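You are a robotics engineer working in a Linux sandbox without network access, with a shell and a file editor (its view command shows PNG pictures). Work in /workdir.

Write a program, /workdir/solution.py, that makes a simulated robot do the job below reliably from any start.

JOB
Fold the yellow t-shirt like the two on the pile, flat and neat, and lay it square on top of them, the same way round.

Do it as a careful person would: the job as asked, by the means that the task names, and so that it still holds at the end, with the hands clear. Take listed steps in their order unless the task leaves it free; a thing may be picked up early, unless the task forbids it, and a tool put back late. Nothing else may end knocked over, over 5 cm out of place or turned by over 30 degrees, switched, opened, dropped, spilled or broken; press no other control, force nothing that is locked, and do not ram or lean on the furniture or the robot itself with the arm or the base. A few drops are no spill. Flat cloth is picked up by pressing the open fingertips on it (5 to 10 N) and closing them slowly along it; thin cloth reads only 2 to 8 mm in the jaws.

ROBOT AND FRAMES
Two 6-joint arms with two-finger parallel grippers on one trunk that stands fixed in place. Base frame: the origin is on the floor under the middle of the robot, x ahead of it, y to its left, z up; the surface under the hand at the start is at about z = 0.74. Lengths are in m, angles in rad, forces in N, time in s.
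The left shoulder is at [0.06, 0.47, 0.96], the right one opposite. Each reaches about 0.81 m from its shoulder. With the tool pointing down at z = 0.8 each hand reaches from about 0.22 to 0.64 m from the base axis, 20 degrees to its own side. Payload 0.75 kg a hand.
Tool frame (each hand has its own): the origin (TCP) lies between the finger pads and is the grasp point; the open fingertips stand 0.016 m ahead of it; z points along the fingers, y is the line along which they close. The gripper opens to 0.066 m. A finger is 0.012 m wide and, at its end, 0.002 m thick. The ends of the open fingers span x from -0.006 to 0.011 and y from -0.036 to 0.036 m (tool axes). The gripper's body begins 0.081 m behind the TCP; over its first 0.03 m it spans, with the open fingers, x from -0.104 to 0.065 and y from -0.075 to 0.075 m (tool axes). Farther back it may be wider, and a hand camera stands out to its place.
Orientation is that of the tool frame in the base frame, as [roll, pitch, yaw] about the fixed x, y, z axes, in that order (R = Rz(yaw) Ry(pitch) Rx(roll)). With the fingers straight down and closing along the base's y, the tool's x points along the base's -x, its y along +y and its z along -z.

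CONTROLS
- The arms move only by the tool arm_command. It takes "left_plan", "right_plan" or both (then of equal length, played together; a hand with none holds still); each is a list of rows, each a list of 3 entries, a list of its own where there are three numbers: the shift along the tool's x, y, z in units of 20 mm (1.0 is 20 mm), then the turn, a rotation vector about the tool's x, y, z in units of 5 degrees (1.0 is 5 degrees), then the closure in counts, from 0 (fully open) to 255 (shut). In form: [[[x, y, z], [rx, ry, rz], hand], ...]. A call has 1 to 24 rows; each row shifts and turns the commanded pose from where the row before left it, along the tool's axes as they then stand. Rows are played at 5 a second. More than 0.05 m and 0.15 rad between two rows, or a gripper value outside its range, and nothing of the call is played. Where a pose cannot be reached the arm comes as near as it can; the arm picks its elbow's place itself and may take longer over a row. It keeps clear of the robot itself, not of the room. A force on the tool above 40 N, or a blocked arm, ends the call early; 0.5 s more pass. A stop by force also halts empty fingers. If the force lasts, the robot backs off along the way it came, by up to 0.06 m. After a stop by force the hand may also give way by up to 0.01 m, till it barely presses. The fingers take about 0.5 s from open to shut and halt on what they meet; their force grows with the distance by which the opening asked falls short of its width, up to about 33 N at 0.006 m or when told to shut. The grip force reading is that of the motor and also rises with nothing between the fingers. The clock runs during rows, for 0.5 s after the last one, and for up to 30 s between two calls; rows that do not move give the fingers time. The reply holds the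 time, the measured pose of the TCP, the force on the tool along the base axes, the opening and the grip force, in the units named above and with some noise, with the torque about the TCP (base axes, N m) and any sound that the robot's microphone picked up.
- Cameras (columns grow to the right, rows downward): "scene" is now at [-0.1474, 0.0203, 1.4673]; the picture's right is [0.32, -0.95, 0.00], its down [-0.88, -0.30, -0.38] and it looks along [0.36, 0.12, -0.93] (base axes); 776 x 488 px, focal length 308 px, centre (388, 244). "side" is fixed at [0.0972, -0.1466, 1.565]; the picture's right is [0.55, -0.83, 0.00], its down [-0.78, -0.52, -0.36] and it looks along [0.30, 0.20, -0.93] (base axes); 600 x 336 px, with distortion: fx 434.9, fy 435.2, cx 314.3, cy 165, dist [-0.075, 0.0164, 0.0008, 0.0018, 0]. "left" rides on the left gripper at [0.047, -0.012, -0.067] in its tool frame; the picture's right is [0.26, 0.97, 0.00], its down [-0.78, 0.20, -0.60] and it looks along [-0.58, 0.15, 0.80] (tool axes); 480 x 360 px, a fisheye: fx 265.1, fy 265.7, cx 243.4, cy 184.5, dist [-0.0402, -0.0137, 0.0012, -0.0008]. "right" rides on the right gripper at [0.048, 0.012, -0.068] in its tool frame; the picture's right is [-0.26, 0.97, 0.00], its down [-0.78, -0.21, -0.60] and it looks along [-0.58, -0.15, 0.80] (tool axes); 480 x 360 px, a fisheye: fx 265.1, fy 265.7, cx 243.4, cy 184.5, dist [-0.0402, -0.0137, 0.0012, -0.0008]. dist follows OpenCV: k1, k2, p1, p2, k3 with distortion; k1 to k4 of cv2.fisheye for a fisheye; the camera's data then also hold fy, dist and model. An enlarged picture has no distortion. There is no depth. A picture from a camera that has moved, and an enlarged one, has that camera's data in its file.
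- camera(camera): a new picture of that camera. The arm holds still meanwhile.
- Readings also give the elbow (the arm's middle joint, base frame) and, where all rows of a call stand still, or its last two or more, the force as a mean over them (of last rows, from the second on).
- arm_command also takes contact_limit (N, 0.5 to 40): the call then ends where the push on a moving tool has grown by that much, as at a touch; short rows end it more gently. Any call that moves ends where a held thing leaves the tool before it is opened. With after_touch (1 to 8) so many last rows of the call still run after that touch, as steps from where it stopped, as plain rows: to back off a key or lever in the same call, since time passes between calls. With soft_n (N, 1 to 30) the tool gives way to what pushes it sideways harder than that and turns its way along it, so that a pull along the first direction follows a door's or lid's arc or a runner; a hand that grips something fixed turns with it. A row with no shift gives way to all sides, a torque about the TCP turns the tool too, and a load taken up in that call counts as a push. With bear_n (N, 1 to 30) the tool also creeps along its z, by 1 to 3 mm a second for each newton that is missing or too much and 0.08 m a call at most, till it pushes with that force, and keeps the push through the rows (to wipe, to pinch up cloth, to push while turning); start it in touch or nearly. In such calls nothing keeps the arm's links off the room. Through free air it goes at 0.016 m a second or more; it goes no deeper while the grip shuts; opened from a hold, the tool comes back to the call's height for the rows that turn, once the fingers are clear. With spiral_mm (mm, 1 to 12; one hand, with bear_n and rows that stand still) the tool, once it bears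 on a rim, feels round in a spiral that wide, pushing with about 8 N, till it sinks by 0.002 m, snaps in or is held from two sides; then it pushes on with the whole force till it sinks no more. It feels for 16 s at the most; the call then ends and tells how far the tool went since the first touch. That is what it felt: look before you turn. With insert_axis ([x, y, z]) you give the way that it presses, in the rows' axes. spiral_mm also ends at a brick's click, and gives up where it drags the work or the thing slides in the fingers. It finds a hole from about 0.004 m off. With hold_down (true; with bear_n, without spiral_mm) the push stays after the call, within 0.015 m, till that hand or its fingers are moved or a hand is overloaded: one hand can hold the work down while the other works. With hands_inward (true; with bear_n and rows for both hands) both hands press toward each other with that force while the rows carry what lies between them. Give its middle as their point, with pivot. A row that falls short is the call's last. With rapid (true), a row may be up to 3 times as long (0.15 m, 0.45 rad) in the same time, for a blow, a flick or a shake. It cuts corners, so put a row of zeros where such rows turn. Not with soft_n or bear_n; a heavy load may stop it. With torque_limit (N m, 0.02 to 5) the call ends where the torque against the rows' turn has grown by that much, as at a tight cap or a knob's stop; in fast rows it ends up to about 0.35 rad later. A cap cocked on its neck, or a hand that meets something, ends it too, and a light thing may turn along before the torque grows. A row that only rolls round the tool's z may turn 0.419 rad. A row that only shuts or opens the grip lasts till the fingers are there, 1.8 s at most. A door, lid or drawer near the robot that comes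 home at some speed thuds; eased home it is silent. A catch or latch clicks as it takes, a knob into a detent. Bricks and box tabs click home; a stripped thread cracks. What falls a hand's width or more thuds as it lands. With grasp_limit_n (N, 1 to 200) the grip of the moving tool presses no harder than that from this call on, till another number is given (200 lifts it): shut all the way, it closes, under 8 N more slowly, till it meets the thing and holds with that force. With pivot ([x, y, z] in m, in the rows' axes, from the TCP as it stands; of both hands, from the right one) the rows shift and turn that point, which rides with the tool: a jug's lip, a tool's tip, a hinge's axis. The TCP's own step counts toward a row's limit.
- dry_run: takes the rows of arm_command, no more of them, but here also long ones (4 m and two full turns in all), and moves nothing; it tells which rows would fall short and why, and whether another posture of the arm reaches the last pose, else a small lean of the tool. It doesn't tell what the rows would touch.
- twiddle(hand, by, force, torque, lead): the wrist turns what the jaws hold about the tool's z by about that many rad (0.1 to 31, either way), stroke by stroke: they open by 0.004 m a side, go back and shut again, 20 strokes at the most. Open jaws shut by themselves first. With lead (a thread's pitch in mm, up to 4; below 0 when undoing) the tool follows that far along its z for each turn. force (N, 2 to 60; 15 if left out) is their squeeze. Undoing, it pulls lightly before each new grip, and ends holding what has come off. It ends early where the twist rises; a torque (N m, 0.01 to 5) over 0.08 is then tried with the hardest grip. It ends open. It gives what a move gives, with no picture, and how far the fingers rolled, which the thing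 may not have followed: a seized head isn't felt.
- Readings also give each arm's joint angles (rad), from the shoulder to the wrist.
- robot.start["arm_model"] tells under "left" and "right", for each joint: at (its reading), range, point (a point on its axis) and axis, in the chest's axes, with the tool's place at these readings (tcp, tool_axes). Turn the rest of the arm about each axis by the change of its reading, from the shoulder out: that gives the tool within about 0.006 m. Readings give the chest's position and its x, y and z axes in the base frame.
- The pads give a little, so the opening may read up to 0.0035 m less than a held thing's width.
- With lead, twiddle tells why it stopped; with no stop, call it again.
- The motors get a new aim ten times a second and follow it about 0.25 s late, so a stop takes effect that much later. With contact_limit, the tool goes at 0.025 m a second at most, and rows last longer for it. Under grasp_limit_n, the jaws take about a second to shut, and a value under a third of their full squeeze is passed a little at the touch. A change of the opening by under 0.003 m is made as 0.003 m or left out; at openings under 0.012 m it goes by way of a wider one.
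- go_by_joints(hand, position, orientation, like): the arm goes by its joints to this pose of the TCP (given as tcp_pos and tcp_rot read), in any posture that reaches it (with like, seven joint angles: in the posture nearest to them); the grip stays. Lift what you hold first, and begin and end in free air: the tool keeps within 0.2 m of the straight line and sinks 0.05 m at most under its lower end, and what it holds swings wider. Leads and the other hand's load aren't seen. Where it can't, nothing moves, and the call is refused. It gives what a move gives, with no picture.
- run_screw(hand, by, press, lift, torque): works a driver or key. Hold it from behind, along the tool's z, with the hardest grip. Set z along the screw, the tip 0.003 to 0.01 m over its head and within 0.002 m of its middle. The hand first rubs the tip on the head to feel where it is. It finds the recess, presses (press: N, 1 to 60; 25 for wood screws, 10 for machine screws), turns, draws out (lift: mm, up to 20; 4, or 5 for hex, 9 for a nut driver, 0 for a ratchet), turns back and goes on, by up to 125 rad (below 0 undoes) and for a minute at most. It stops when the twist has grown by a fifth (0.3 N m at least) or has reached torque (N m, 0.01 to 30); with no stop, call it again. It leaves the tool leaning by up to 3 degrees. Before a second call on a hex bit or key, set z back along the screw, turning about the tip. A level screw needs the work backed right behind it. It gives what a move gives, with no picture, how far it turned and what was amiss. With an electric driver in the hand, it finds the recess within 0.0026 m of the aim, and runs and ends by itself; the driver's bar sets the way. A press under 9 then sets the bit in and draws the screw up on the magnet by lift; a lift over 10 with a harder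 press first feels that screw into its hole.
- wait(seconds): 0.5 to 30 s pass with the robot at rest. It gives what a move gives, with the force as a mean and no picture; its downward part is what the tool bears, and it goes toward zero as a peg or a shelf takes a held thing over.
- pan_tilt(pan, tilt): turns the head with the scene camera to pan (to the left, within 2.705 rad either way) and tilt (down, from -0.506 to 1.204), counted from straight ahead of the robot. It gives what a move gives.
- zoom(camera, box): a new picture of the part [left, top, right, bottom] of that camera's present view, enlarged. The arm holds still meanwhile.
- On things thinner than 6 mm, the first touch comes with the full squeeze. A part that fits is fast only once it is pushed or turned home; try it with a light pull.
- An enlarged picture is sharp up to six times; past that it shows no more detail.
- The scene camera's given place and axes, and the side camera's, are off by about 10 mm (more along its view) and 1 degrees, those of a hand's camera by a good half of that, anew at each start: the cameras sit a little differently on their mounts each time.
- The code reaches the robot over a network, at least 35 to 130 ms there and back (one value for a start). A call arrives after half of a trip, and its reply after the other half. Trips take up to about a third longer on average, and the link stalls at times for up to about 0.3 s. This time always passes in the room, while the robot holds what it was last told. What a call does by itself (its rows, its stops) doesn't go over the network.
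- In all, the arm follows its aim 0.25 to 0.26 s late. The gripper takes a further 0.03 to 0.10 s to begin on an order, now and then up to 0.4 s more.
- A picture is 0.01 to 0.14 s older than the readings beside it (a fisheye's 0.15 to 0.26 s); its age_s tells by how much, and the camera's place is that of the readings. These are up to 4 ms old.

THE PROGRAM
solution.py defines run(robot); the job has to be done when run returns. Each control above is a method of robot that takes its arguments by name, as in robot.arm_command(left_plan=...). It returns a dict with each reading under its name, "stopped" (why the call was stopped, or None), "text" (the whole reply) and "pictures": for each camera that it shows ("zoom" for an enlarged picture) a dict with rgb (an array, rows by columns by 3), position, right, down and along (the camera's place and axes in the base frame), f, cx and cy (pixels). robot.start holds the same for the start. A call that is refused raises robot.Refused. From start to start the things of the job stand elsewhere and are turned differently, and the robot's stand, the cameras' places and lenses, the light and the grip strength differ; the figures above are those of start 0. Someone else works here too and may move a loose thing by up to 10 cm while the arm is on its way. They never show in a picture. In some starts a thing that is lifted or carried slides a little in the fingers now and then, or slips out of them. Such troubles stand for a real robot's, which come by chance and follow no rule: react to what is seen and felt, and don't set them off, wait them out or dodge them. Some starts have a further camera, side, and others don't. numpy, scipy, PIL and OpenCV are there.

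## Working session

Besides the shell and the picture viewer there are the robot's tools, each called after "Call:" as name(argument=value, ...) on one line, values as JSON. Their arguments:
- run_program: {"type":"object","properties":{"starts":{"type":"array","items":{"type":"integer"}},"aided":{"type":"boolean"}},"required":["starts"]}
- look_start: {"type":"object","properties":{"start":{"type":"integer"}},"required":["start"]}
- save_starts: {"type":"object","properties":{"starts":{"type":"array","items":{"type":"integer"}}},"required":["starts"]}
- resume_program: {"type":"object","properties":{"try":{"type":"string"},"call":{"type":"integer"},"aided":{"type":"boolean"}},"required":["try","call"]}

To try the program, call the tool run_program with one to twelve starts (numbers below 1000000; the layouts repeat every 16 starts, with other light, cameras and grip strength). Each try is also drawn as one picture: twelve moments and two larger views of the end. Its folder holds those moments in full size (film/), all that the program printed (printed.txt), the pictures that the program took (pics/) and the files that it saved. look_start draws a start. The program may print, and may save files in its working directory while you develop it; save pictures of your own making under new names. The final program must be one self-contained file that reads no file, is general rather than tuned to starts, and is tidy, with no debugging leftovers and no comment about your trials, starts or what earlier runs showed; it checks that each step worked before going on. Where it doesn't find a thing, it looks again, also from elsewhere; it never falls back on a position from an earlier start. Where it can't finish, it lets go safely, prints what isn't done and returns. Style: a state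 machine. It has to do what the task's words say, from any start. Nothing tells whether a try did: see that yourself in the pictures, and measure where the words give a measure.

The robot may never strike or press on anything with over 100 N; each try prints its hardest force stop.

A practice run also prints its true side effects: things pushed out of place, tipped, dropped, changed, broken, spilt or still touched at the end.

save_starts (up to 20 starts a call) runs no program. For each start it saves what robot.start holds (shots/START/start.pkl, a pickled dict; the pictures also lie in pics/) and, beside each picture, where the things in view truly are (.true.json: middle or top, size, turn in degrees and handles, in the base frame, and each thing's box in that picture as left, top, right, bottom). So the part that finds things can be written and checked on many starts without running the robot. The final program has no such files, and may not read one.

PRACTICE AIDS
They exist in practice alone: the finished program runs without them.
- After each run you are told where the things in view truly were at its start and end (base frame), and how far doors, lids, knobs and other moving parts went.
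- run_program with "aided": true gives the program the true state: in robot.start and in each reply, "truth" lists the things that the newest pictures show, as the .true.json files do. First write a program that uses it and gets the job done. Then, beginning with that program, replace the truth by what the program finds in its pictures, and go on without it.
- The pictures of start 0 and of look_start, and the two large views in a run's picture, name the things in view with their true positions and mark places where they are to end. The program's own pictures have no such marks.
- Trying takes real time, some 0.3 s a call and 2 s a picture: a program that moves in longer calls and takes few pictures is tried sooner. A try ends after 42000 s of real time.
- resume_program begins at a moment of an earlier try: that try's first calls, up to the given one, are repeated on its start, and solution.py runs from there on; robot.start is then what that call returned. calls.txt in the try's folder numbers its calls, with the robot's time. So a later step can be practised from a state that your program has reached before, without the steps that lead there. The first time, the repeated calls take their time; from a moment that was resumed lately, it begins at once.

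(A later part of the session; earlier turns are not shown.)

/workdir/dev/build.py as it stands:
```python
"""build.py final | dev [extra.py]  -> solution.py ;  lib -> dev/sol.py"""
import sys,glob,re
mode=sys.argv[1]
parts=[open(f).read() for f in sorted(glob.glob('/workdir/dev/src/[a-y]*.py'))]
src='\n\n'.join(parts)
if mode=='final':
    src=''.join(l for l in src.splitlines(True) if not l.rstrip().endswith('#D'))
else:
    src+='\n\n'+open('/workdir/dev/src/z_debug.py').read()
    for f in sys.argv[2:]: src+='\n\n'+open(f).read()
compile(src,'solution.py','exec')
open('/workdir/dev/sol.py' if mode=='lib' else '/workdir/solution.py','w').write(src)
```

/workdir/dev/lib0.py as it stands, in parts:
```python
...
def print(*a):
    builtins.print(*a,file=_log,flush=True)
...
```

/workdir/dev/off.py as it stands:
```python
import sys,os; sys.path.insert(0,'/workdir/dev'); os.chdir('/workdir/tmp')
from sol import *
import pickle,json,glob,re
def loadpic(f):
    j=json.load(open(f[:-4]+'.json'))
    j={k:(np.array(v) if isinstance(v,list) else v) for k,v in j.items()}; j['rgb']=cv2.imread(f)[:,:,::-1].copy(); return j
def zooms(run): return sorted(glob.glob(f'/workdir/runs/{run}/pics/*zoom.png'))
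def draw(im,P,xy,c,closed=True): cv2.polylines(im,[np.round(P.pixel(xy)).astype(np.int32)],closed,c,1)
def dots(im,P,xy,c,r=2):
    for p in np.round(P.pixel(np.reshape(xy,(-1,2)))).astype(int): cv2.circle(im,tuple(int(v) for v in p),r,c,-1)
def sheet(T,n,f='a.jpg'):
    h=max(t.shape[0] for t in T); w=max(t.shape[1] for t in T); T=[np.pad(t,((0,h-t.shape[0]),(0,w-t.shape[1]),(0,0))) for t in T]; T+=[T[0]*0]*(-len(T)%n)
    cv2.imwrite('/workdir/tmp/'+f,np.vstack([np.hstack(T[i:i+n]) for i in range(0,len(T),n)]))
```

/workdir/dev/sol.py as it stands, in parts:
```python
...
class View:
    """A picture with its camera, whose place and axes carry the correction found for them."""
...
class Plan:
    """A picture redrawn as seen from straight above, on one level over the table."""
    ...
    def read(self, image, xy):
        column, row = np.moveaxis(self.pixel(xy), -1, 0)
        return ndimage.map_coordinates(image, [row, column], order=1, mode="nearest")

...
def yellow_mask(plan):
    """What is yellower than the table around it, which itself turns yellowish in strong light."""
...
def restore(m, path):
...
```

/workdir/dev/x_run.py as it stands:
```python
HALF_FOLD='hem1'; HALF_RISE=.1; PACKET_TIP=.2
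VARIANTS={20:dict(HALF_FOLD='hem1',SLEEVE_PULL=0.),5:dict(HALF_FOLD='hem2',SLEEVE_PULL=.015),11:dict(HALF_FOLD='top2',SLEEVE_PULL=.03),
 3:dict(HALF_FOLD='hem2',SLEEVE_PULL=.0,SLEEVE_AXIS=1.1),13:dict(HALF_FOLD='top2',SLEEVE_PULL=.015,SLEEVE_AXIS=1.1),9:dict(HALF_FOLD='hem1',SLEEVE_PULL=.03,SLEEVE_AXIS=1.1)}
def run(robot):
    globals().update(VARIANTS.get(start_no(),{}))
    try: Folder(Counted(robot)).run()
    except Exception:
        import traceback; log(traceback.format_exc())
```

View /workdir/tmp/a.jpg

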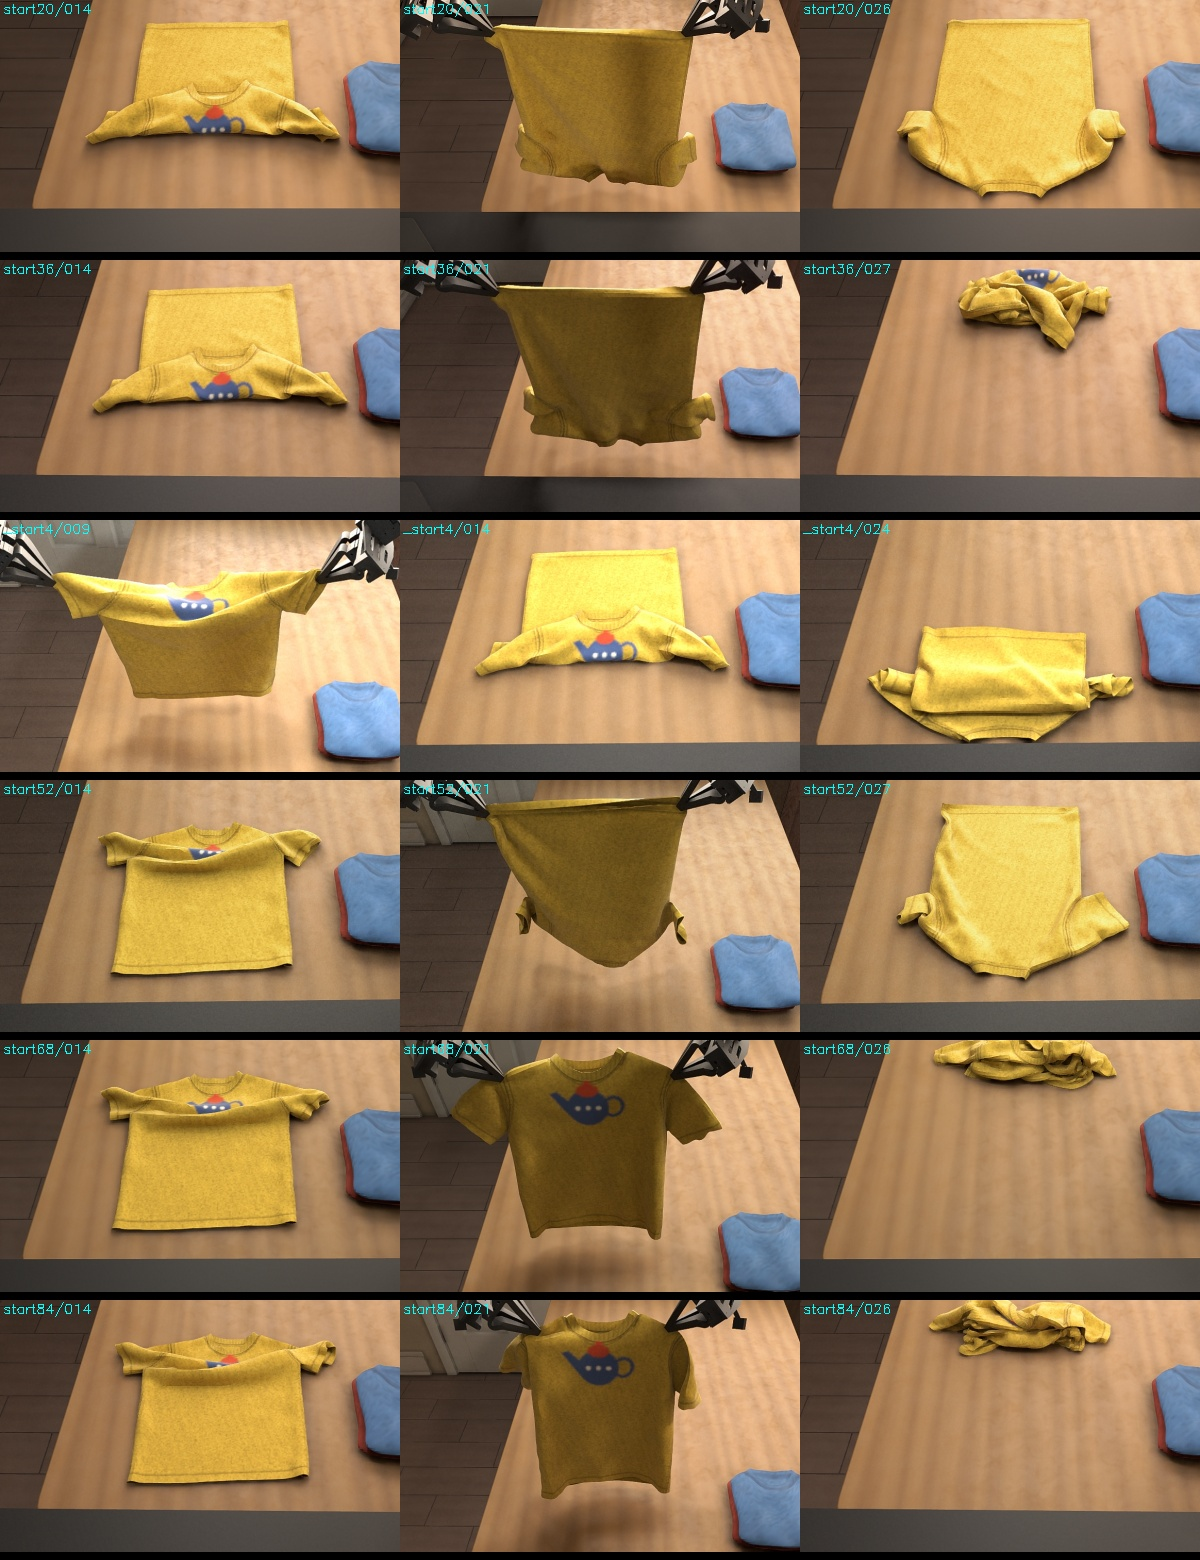

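```bash
cd /workdir; tail -32 runs/009_start20/solution.py; cat runs/009_start20/calls.txt | tail -12; python3 -c "
import cv2; a=cv2.imread('runs/009_start20/mont0.jpg'); print(a.shape)"
```

```text
import sys; sys.path.insert(0,'/workdir/dev')
from lib0 import *
def run(robot):
    b=resumed(robot,PARK)
    T=Top(b,[.43,.085],'flat')
    c=corners(b)[:,:2]; neck=np.array(b.truth[0]['neck'])[:2]; hem=c[:2][np.argsort(-c[:2,1])]
    hm=hem.mean(0); v=unit(hm-neck); u=np.array([-v[1],v[0]])
    o=T.out; seen=[o[np.argmax(o@(v+s*u))] for s in(1,-1)]; sh=(hem-seen).mean(0); print('cam offset',hem-seen); o=o+sh
    U=(o-neck)@u; V=(o-neck)@v; print('extent',U.min(),U.max(),V.min(),V.max())
    W=.088; G={};E={}
    for h,s in zip(H,(1,-1)):
        k=s*U>(s*U).max()-.012; a=(s*U).max()-.025; vv=V[k].mean()
        G[h]=(neck+u*s*a+v*vv,u*s); E[h]=neck+u*s*(2*W-a-.005)+v*vv
    R=pinch2(b,G,tilt=.3,tag='sleeve')
    for h in H:
        b.play({h:letgo(arc(G[h][0],E[h],R[h],.055,7),-G[h][1])}); b.info('folded'); b.move(**{h:(b.pos[h]+np.r_[G[h][1]*.2,.08],)},speed=.24)
    park(b); T=Top(b,[.43,.085],'sleeves')
    c=corners(b)[:,:2]; hem=c[:2][np.argsort(-c[:2,1])]
    G={};E={}
    for i,(h,s) in enumerate(zip(H,(1,-1))):
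        G[h]=(hem[i]-u*s*.02-v*.02,u*s); E[h]=G[h][0]-u*s*(2*(.124-W)+.005)
    R=pinch2(b,G,tilt=.7,tag='hem')
    b.play({h:letgo(arc(G[h][0],E[h],R[h],.025,5),-G[h][1]) for h in H}); b.info('folded')
    park(b); T=Top(b,[.43,.085],'hems'); b.zoom([.43,.085,.74],.22)
    b.info('end')
24 41.8 s zoom
25 44.8 s arm_command
26 47.2 s arm_command
27 47.3 s camera
28 47.4 s camera
29 50.7 s arm_command
30 52.3 s arm_command
31 54.7 s arm_command
32 56.4 s arm_command
33 59.0 s arm_command
34 59.1 s zoom
35 62.6 s arm_command
(654, 1560, 3)
```

View /workdir/runs/009_start20/mont0.jpg

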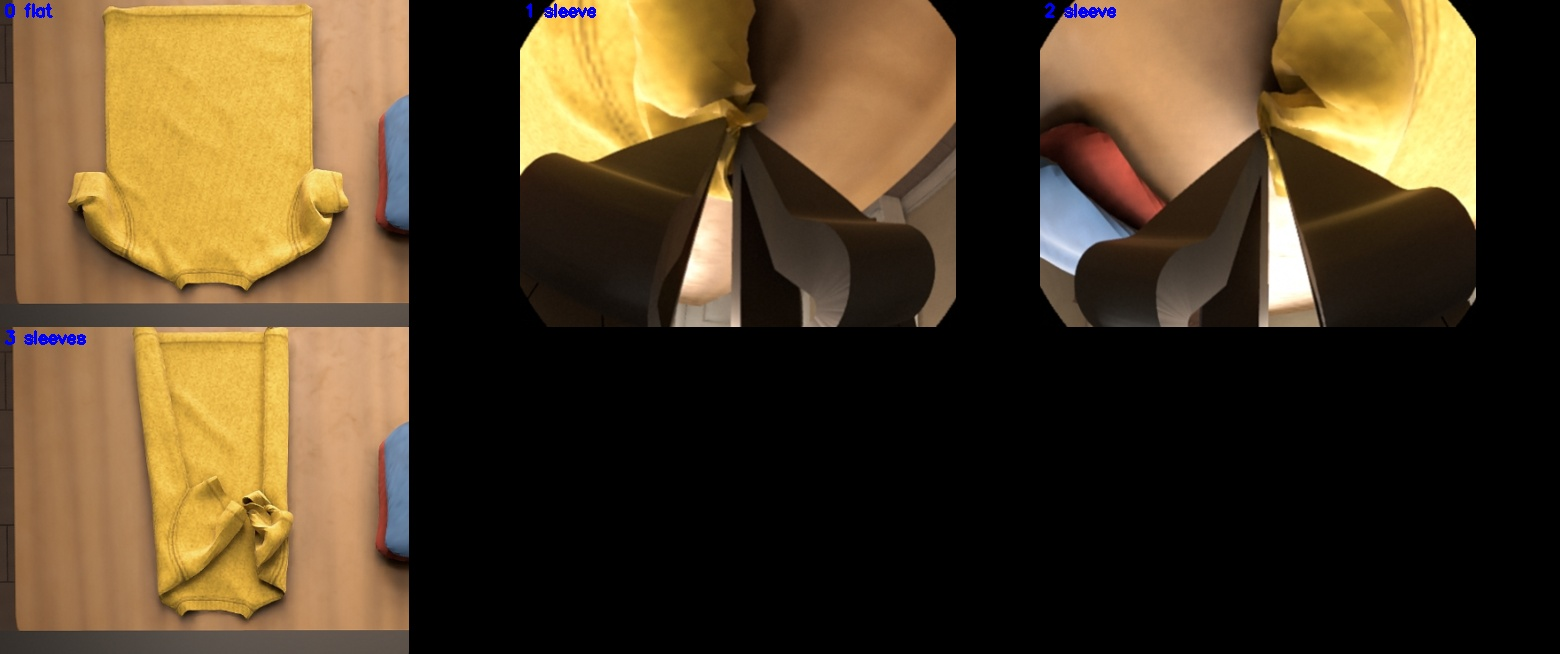

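```bash
cd /workdir; python3 dev/build.py lib dev/x_run.py; cat > tmp/t6.py <<'E'
import sys; sys.path.insert(0,'/workdir/dev')
from off import *
class R: start=None
T=[]
for s,ck in((5,28),(9,28),(13,28),(3,28)):
    m=object.__new__(Folder); m.robot=None; restore(m,f'/workdir/runs/011_start{s}/ck{ck:03d}.pkl')
    zs=zooms(f'011_start{s}'); old=m.shirt.plan
    idx=[i for i,f in enumerate(zs) if np.allclose(loadpic(f)['rgb'].shape,old.view.rgb.shape) and np.array_equal(loadpic(f)['rgb'],old.view.rgb)][0]
    P=Plan(View(loadpic(zs[idx+2]),m.correction),old.centre,old.count*old.cell,0.002,0.004)
    y=yellow_mask(P)>0; bad=y&(old.read(m.shirt.distance,P.xy)>0.008)
    im=P.rgb.copy(); im[bad]=(255,0,255); T.append(im[:,:,::-1]); print(s,bad.sum()*4e-6)
sheet(T,4)
E
python3 tmp/t6.py
```

```text
5 0.000708
9 0.000824
13 0.000832
3 0.000448
```

View /workdir/tmp/a.jpg

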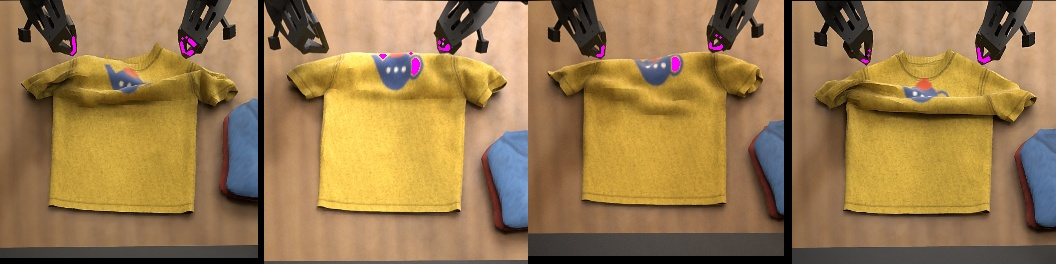

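```bash
cd /workdir; for s in 13 20 11 5 9; do echo == $s; grep -E "^  \. .* n=1 |TEXT|FAILED st" runs/011_start$s/log.txt | cut -c1-150 | head -10; done; grep -B8 "FAILED stopped" runs/011_start13/log.txt | cut -c1-170; cat dev/mock.py | head -70
```

```text
== 13
  . t=27.1 real=432 n=1 l:[0.372 0.185 1.076] lag[ 2  0 -4] F[ 8 -7  3] o=3.7 r:[ 0.373 -0.144  1.077] lag[ 3  1 -3] F[10  7  2] o=2.6
  . t=28.0 real=445 n=1 l:[0.372 0.215 1.078] lag[ 2  0 -2] F[ 9 -4  2] o=3.7 r:[ 0.374 -0.175  1.077] lag[ 4  0 -3] F[10  7  2] o=2.6
  . t=55.5 real=701 n=1 l:[0.372 0.184 1.077] lag[ 2 -1 -3] F[ 9 -7  4] o=3.3 r:[ 0.375 -0.144  1.074] lag[ 5  1 -6] F[9 8 2] o=3.3
  . t=56.4 real=716 n=1 l:[0.372 0.214 1.077] lag[ 2 -1 -3] F[ 9 -5  3] o=3.3 r:[ 0.373 -0.175  1.076] lag[ 3  0 -4] F[8 6 2] o=3.3
  . t=76.6 real=949 n=1 l:[0.372 0.183 1.078] lag[ 2 -2 -2] F[10 -6  3] o=1.8 r:[ 0.372 -0.143  1.075] lag[ 2  2 -5] F[8 7 3] o=3.3
  . t=77.5 real=964 n=1 l:[0.372 0.213 1.079] lag[ 2 -2 -1] F[10 -6  3] o=1.8 r:[ 0.374 -0.174  1.075] lag[ 4  1 -5] F[9 7 2] o=3.3
  . t=102.0 real=1305 n=1 l:[0.371 0.184 1.075] lag[ 1 -1 -5] F[ 9 -6  4] o=2.0 r:[ 0.372 -0.145  1.075] lag[ 2  0 -5] F[9 8 3] o=2.4
  . t=103.0 real=1322 n=1 l:[0.373 0.215 1.075] lag[ 3  0 -5] F[10 -4  2] o=2.0 r:[ 0.371 -0.174  1.074] lag[ 1  1 -6] F[9 7 2] o=2.4
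   TEXT ['time_s: 116.7', "left joints allow a turn about the tool's z of: [2.094, -4.014]", "right joints allow a turn about the tool's z of: [3.84, 
   FAILED stopped in row 6 (left hand): the force on the tool passed its limit at 46 N (the readings are from after the stop); the commanded pose is n
== 20
  . t=28.3 real=444 n=1 l:[0.364 0.204 1.077] lag[ 4 -1 -3] F[ 8 -6  3] o=3.0 r:[ 0.363 -0.123  1.075] lag[ 3  2 -5] F[9 7 2] o=4.0
  . t=29.3 real=460 n=1 l:[0.364 0.234 1.078] lag[ 4 -1 -2] F[ 9 -5  2] o=3.0 r:[ 0.363 -0.154  1.075] lag[ 3  1 -5] F[8 7 1] o=4.0
  . t=75.1 real=946 n=1 l:[0.363 0.205 1.077] lag[ 3  0 -3] F[ 9 -5  3] o=4.4 r:[ 0.36  -0.123  1.074] lag[ 0  2 -6] F[8 8 2] o=4.0
  . t=76.1 real=963 n=1 l:[0.363 0.235 1.077] lag[ 3  0 -3] F[ 8 -4  3] o=4.4 r:[ 0.36  -0.152  1.075] lag[ 0  3 -5] F[9 8 2] o=4.0
  . t=101.1 real=1296 n=1 l:[0.363 0.205 1.076] lag[ 3  0 -4] F[ 8 -6  2] o=3.0 r:[ 0.362 -0.124  1.075] lag[ 2  1 -5] F[9 8 3] o=4.0
  . t=102.1 real=1312 n=1 l:[0.362 0.236 1.077] lag[ 2  1 -3] F[ 8 -5  2] o=3.0 r:[ 0.362 -0.154  1.076] lag[ 2  1 -4] F[8 7 2] o=4.0
  . t=131.9 real=1741 n=1 l:[0.363 0.205 1.075] lag[ 3  0 -5] F[ 9 -5  2] o=3.0 r:[ 0.361 -0.124  1.073] lag[ 1  1 -7] F[10  8  3] o=4.4
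  . t=132.8 real=1758 n=1 l:[0.363 0.234 1.076] lag[ 3 -1 -4] F[ 9 -5  2] o=3.0 r:[ 0.361 -0.154  1.074] lag[ 1  1 -6] F[8 7 2] o=4.4
  . t=161.8 real=2190 n=1 l:[0.363 0.204 1.075] lag[ 3 -1 -5] F[ 9 -6  3] o=2.8 r:[ 0.36  -0.124  1.072] lag[ 0  1 -8] F[8 8 2] o=7.0
  . t=162.8 real=2231 n=1 l:[0.362 0.234 1.076] lag[ 2 -1 -4] F[ 8 -5  3] o=2.8 r:[ 0.36  -0.154  1.074] lag[ 0  1 -6] F[8 7 2] o=7.0
== 11
  . t=21.8 real=291 n=1 l:[0.402 0.151 1.076] lag[ -8 -14  -4] F[ 10 -14   3] o=3.0 r:[ 0.401 -0.149  1.076] lag[-9 16 -4] F[10 15  2] o=3.6
  . t=22.6 real=318 n=1 l:[0.391 0.162 1.079] lag[-19 -33  -1] F[ 10 -22   3] o=2.8 r:[ 0.39  -0.162  1.077] lag[-20  33  -3] F[10 23  2] o=3.6
  . t=46.7 real=659 n=1 l:[0.413 0.162 1.076] lag[ 3 -3 -4] F[10 -7  3] o=3.4 r:[ 0.413 -0.164  1.074] lag[ 3  1 -6] F[11  6  3] o=1.8
  . t=47.5 real=671 n=1 l:[0.414 0.194 1.075] lag[ 4 -1 -5] F[11 -7  2] o=3.4 r:[ 0.413 -0.194  1.075] lag[ 3  1 -5] F[10  6  2] o=1.8
  . t=71.2 real=967 n=1 l:[0.412 0.163 1.073] lag[ 2 -2 -7] F[ 9 -7  2] o=4.2 r:[ 0.412 -0.161  1.074] lag[ 2  4 -6] F[10  6  3] o=2.8
  . t=72.0 real=982 n=1 l:[0.412 0.192 1.076] lag[ 2 -3 -4] F[11 -6  2] o=4.2 r:[ 0.411 -0.192  1.075] lag[ 1  3 -5] F[10  8  4] o=2.8
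  . t=91.5 real=1227 n=1 l:[0.41  0.165 1.077] lag[ 0  0 -3] F[11 -6  3] o=2.2 r:[ 0.414 -0.162  1.075] lag[ 4  3 -5] F[12  7  3] o=2.4
  . t=92.3 real=1241 n=1 l:[0.412 0.196 1.077] lag[ 2  1 -3] F[11 -5  4] o=2.2 r:[ 0.413 -0.194  1.076] lag[ 3  1 -4] F[11  6  3] o=2.4
  . t=116.1 real=1555 n=1 l:[0.413 0.164 1.073] lag[ 3 -1 -7] F[10 -7  2] o=3.2 r:[ 0.412 -0.164  1.074] lag[ 2  1 -6] F[11  8  2] o=1.8
  . t=117.1 real=1574 n=1 l:[0.41  0.195 1.073] lag[ 0  0 -7] F[11 -7  3] o=3.2 r:[ 0.411 -0.194  1.074] lag[ 1  1 -6] F[11  6  2] o=1.8
== 5
  . t=27.5 real=435 n=1 l:[0.38  0.152 1.074] lag[ 0 -3 -6] F[ 9 -7  3] o=3.8 r:[ 0.38  -0.174  1.07 ] lag[  0   1 -10] F[10  7  2] o=1.9
  . t=28.4 real=448 n=1 l:[0.383 0.181 1.075] lag[ 3 -4 -5] F[10 -6  3] o=3.8 r:[ 0.381 -0.204  1.073] lag[ 1  1 -7] F[10  6  4] o=1.9
== 9
  . t=27.3 real=436 n=1 l:[0.413 0.154 1.075] lag[ 3 -1 -5] F[11 -8  3] o=3.2 r:[ 0.414 -0.175  1.075] lag[ 4  0 -5] F[11  7  3] o=4.8
  . t=28.2 real=449 n=1 l:[0.412 0.183 1.075] lag[ 2 -2 -5] F[ 9 -7  3] o=3.2 r:[ 0.414 -0.206  1.076] lag[ 4 -1 -4] F[11  5  3] o=4.8
  . t=111.3 real=1420 n=11 l:[0.238 0.498 1.004] lag[-2 -2 -6] F[-1 -1 -5] o=31.9 r:[ 0.238 -0.498  1.002] lag[-2  2 -8] F[ 1  0 -5] o=32.6
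   truth look [[0.408, -0.01, 0.757], [0.545, -0.207, 0.75], [0.311, -0.077, 0.745], [0.521, 0.219, 0.765]] [0.403, 0.14, 0.742] open 0.62 top 0.785
   hem 0.65 collar 0.010 0.141 0.0035 body [0.053 0.119] sleeves [0.059 0.151] 0.07705078129985937 False
STATE open_heap call=82 t=111.3 real=1423
   pinch left meet [0.542 0.22 ] place [0.542 0.22 ] cost 0.26 fingers [ 0.128 -0.266 -0.955] y [0.901 0.434 0.   ] right meet [ 0.551 -0.184] place [ 0.551 -0.184] cost 
  . t=114.9 real=1429 n=12 l:[0.537 0.217 0.777] lag[-5 -3  2] F[-10   3   3] o=44.0 r:[ 0.546 -0.183  0.774] lag[-5  1 -1] F[-10  -5   3] o=43.6
  . t=116.7 real=1450 n=10 l:[0.537 0.215 0.741] lag[ -9  -7 -12] F[-2 -1  2] o=13.9 r:[ 0.545 -0.178  0.743] lag[ -9   8 -10] F[-9 -5 13] o=12.5
   TEXT ['time_s: 116.7', "left joints allow a turn about the tool's z of: [2.094, -4.014]", "right joints allow a turn about the tool's z of: [3.84, -2.269]", 'stops so 
   FAILED stopped in row 6 (left hand): the force on the tool passed its limit at 46 N (the readings are from after the stop); the commanded pose is now the measured one
"""kinematic mock: checks row limits, reach and python errors; the shirt is a polygon set by state"""
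import sys; sys.path.insert(0,'/workdir/dev')
from off import *
import sol
HALF=np.array([(.025,.009),(.046,0),(.056,.013),(.215,.1),(.18,.165),(.145,.165),(.145,.385)]); FOLD=np.array([(.025,.009),(.046,0),(.056,.013),(.086,.03),(.086,.385)])
def shape(a,b): return np.vstack([a,b[::-1]*[-1,1]])
UPS=np.array([(.025,.009),(.046,0),(.056,.013),(.13,.035),(.215,.04),(.19,.11),(.145,.11),(.145,.31)])
CAM=dict(position=np.array([-.119,0,1.493]),right=np.array([0,-1.,0]),down=np.array([-.7513,0,-.66]),along=np.array([.66,0,-.7513]),f=308.,cx=388.,cy=244.)
class Mock:
    Refused=Exception
    def __init__(s,n):
        D=pickle.load(open(f'../runs/005_start{n}/data.pkl','rb')); v=View(D['wide']); s.table=find_table(Plan(v,[.5,0],.65,.004,0)); s.pile=find_pile(v,[.5,0],.65,.003).outline
        s.poly=Shirt(Plan(v,[.45,0],.5,.002)).outline; s.h=.004; s.print=None; s.t=0
        s.p={h:np.array([.33,y,1.02]) for h,y in zip(HANDS,(.11,-.15))}; s.R={h:tool_rotation(0) for h in HANDS}; s.o={h:.066 for h in HANDS}; s.start=s.reply(); s.worst=1; s.gap=1
    def reply(s,**k):
        r=dict(stopped=None,text='',time_s=round(s.t,1),**k)
        for h in HANDS: r.update({h+'_tcp_pos':s.p[h].copy(),h+'_tcp_rot':s.R[h].as_euler('xyz'),h+'_opening':max(s.o[h],.003),h+'_ft_force':[0,0,0]})
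        return r
    def pan_tilt(s,**k): return s.reply()
    def wait(s,seconds): return s.reply()
    def arm_command(s,**k):
        plans={h:k[h+'_plan'] for h in HANDS if h+'_plan' in k}; n=len(list(plans.values())[0]); assert n<=24 and all(len(p)==n for p in plans.values()); s.t+=.2*n+.6; m=3 if k.get('rapid') else 1
        for i in range(n):
            for h,p in plans.items():
                d,w,g=p[i]; assert np.linalg.norm(d)*.02<=.05*m and np.linalg.norm(w)*np.radians(5)<=.15*m and 0<=g<=255,(d,w,g)
                s.p[h]=s.p[h]+s.R[h].apply(d)*.02; s.R[h]=s.R[h]*Rotation.from_rotvec(np.array(w)*np.radians(5)); s.o[h]=.066*(1-g/255)
                s.worst=min(s.worst,reach_margin(h,s.tip(h),s.R[h]))
            s.gap=min(s.gap,hands_gap(*[(s.tip(h),s.R[h]) for h in HANDS]))
        return s.reply()
    def tip(s,h): return s.p[h]+s.R[h].apply(FINGERTIP)
    def render(s,c):
        c=dict(c,rgb=np.full((488,776,3),(70,50,45),np.uint8)); v=View(c)
        def fill(P,col): cv2.fillPoly(c['rgb'],[np.round(v.pixel(P)*16).astype(np.int32)],col,cv2.LINE_AA,4)
        fill([at(p,0) for p in s.table],(200,155,110)); fill([at(p,.03) for p in s.pile],(90,125,175)); fill([at(p,s.h) for p in s.poly],(215,180,55))
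        if s.print is not None: fill([at(s.print+.02*heading(a),s.h) for a in range(6)],(50,60,130))
        for h in HANDS:
            if s.o[h]<.001 and s.state=='survey': fill(s.tip(h)+s.R[h].apply([[0,0,0],[0,.04,-.07],[0,-.04,-.07]]),(40,40,40))
        return c
    def camera(s,camera): return s.reply(pictures={'scene':s.render(CAM)})
    def zoom(s,camera,box):
        k=min(776/(box[2]-box[0]),488/(box[3]-box[1])); return s.reply(pictures={'zoom':s.render(dict(CAM,f=308*k,cx=388+(388-(box[0]+box[2])/2)*k,cy=244+(244-(box[1]+box[3])/2)*k))})
def play(n):
    r=Mock(n); r.state=None; seq=[]
    def ck(m,state):
        prev,new=r.state,state.__name__; r.state=m.state_name=new; seq.append(new); log('STATE',new,r.t)
        if new=='recover': return
        if prev=='open_heap':
            o=opening_spot(m.table,m.pile,.39); f=Frame(o.world([0,.06]),-o.v); r.poly=f.world(shape(UPS,UPS)); r.print=f.world([0,.08])
        if prev=='hang_by_shoulders': r.f=folding_spot(m.table,m.pile); r.poly=r.f.world(shape(HALF,HALF)); r.print=None
        if prev=='fold_side': r.poly=r.f.world(shape(*[HALF if sd in m.open_sides else FOLD for sd in SIDES]))
        if prev=='fold_half':
            P=np.vstack([FOLD[:-1],[(.086,.195)]]); r.poly=r.f.world(shape(P,P)*([1,1] if getattr(sol,'HALF_FOLD','')!='top2' else [1,-1])+[0,.39*(getattr(sol,'HALF_FOLD','')=='top2')]); r.h=.01
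        if prev=='lay_on_pile': r.poly=r.pile; r.h=.05
    sol.checkpoint=ck; c=Counted(r); Folder(c).run(); print(n,f't={r.t:.0f} reach {r.worst:.4f} gap {r.gap:.3f}',' '.join(seq))
if __name__=='__main__':
    sol.keep=lambda *a,**k:None
    Folder.see_hanging=lambda m:type('S',(),{'shows_print':True})
    for a in sys.argv[1:]:
        if '=' in a: setattr(sol,*a.split('='))
        else: open('log.txt','a').write(f'=== {a}\n'); play(int(a))
```

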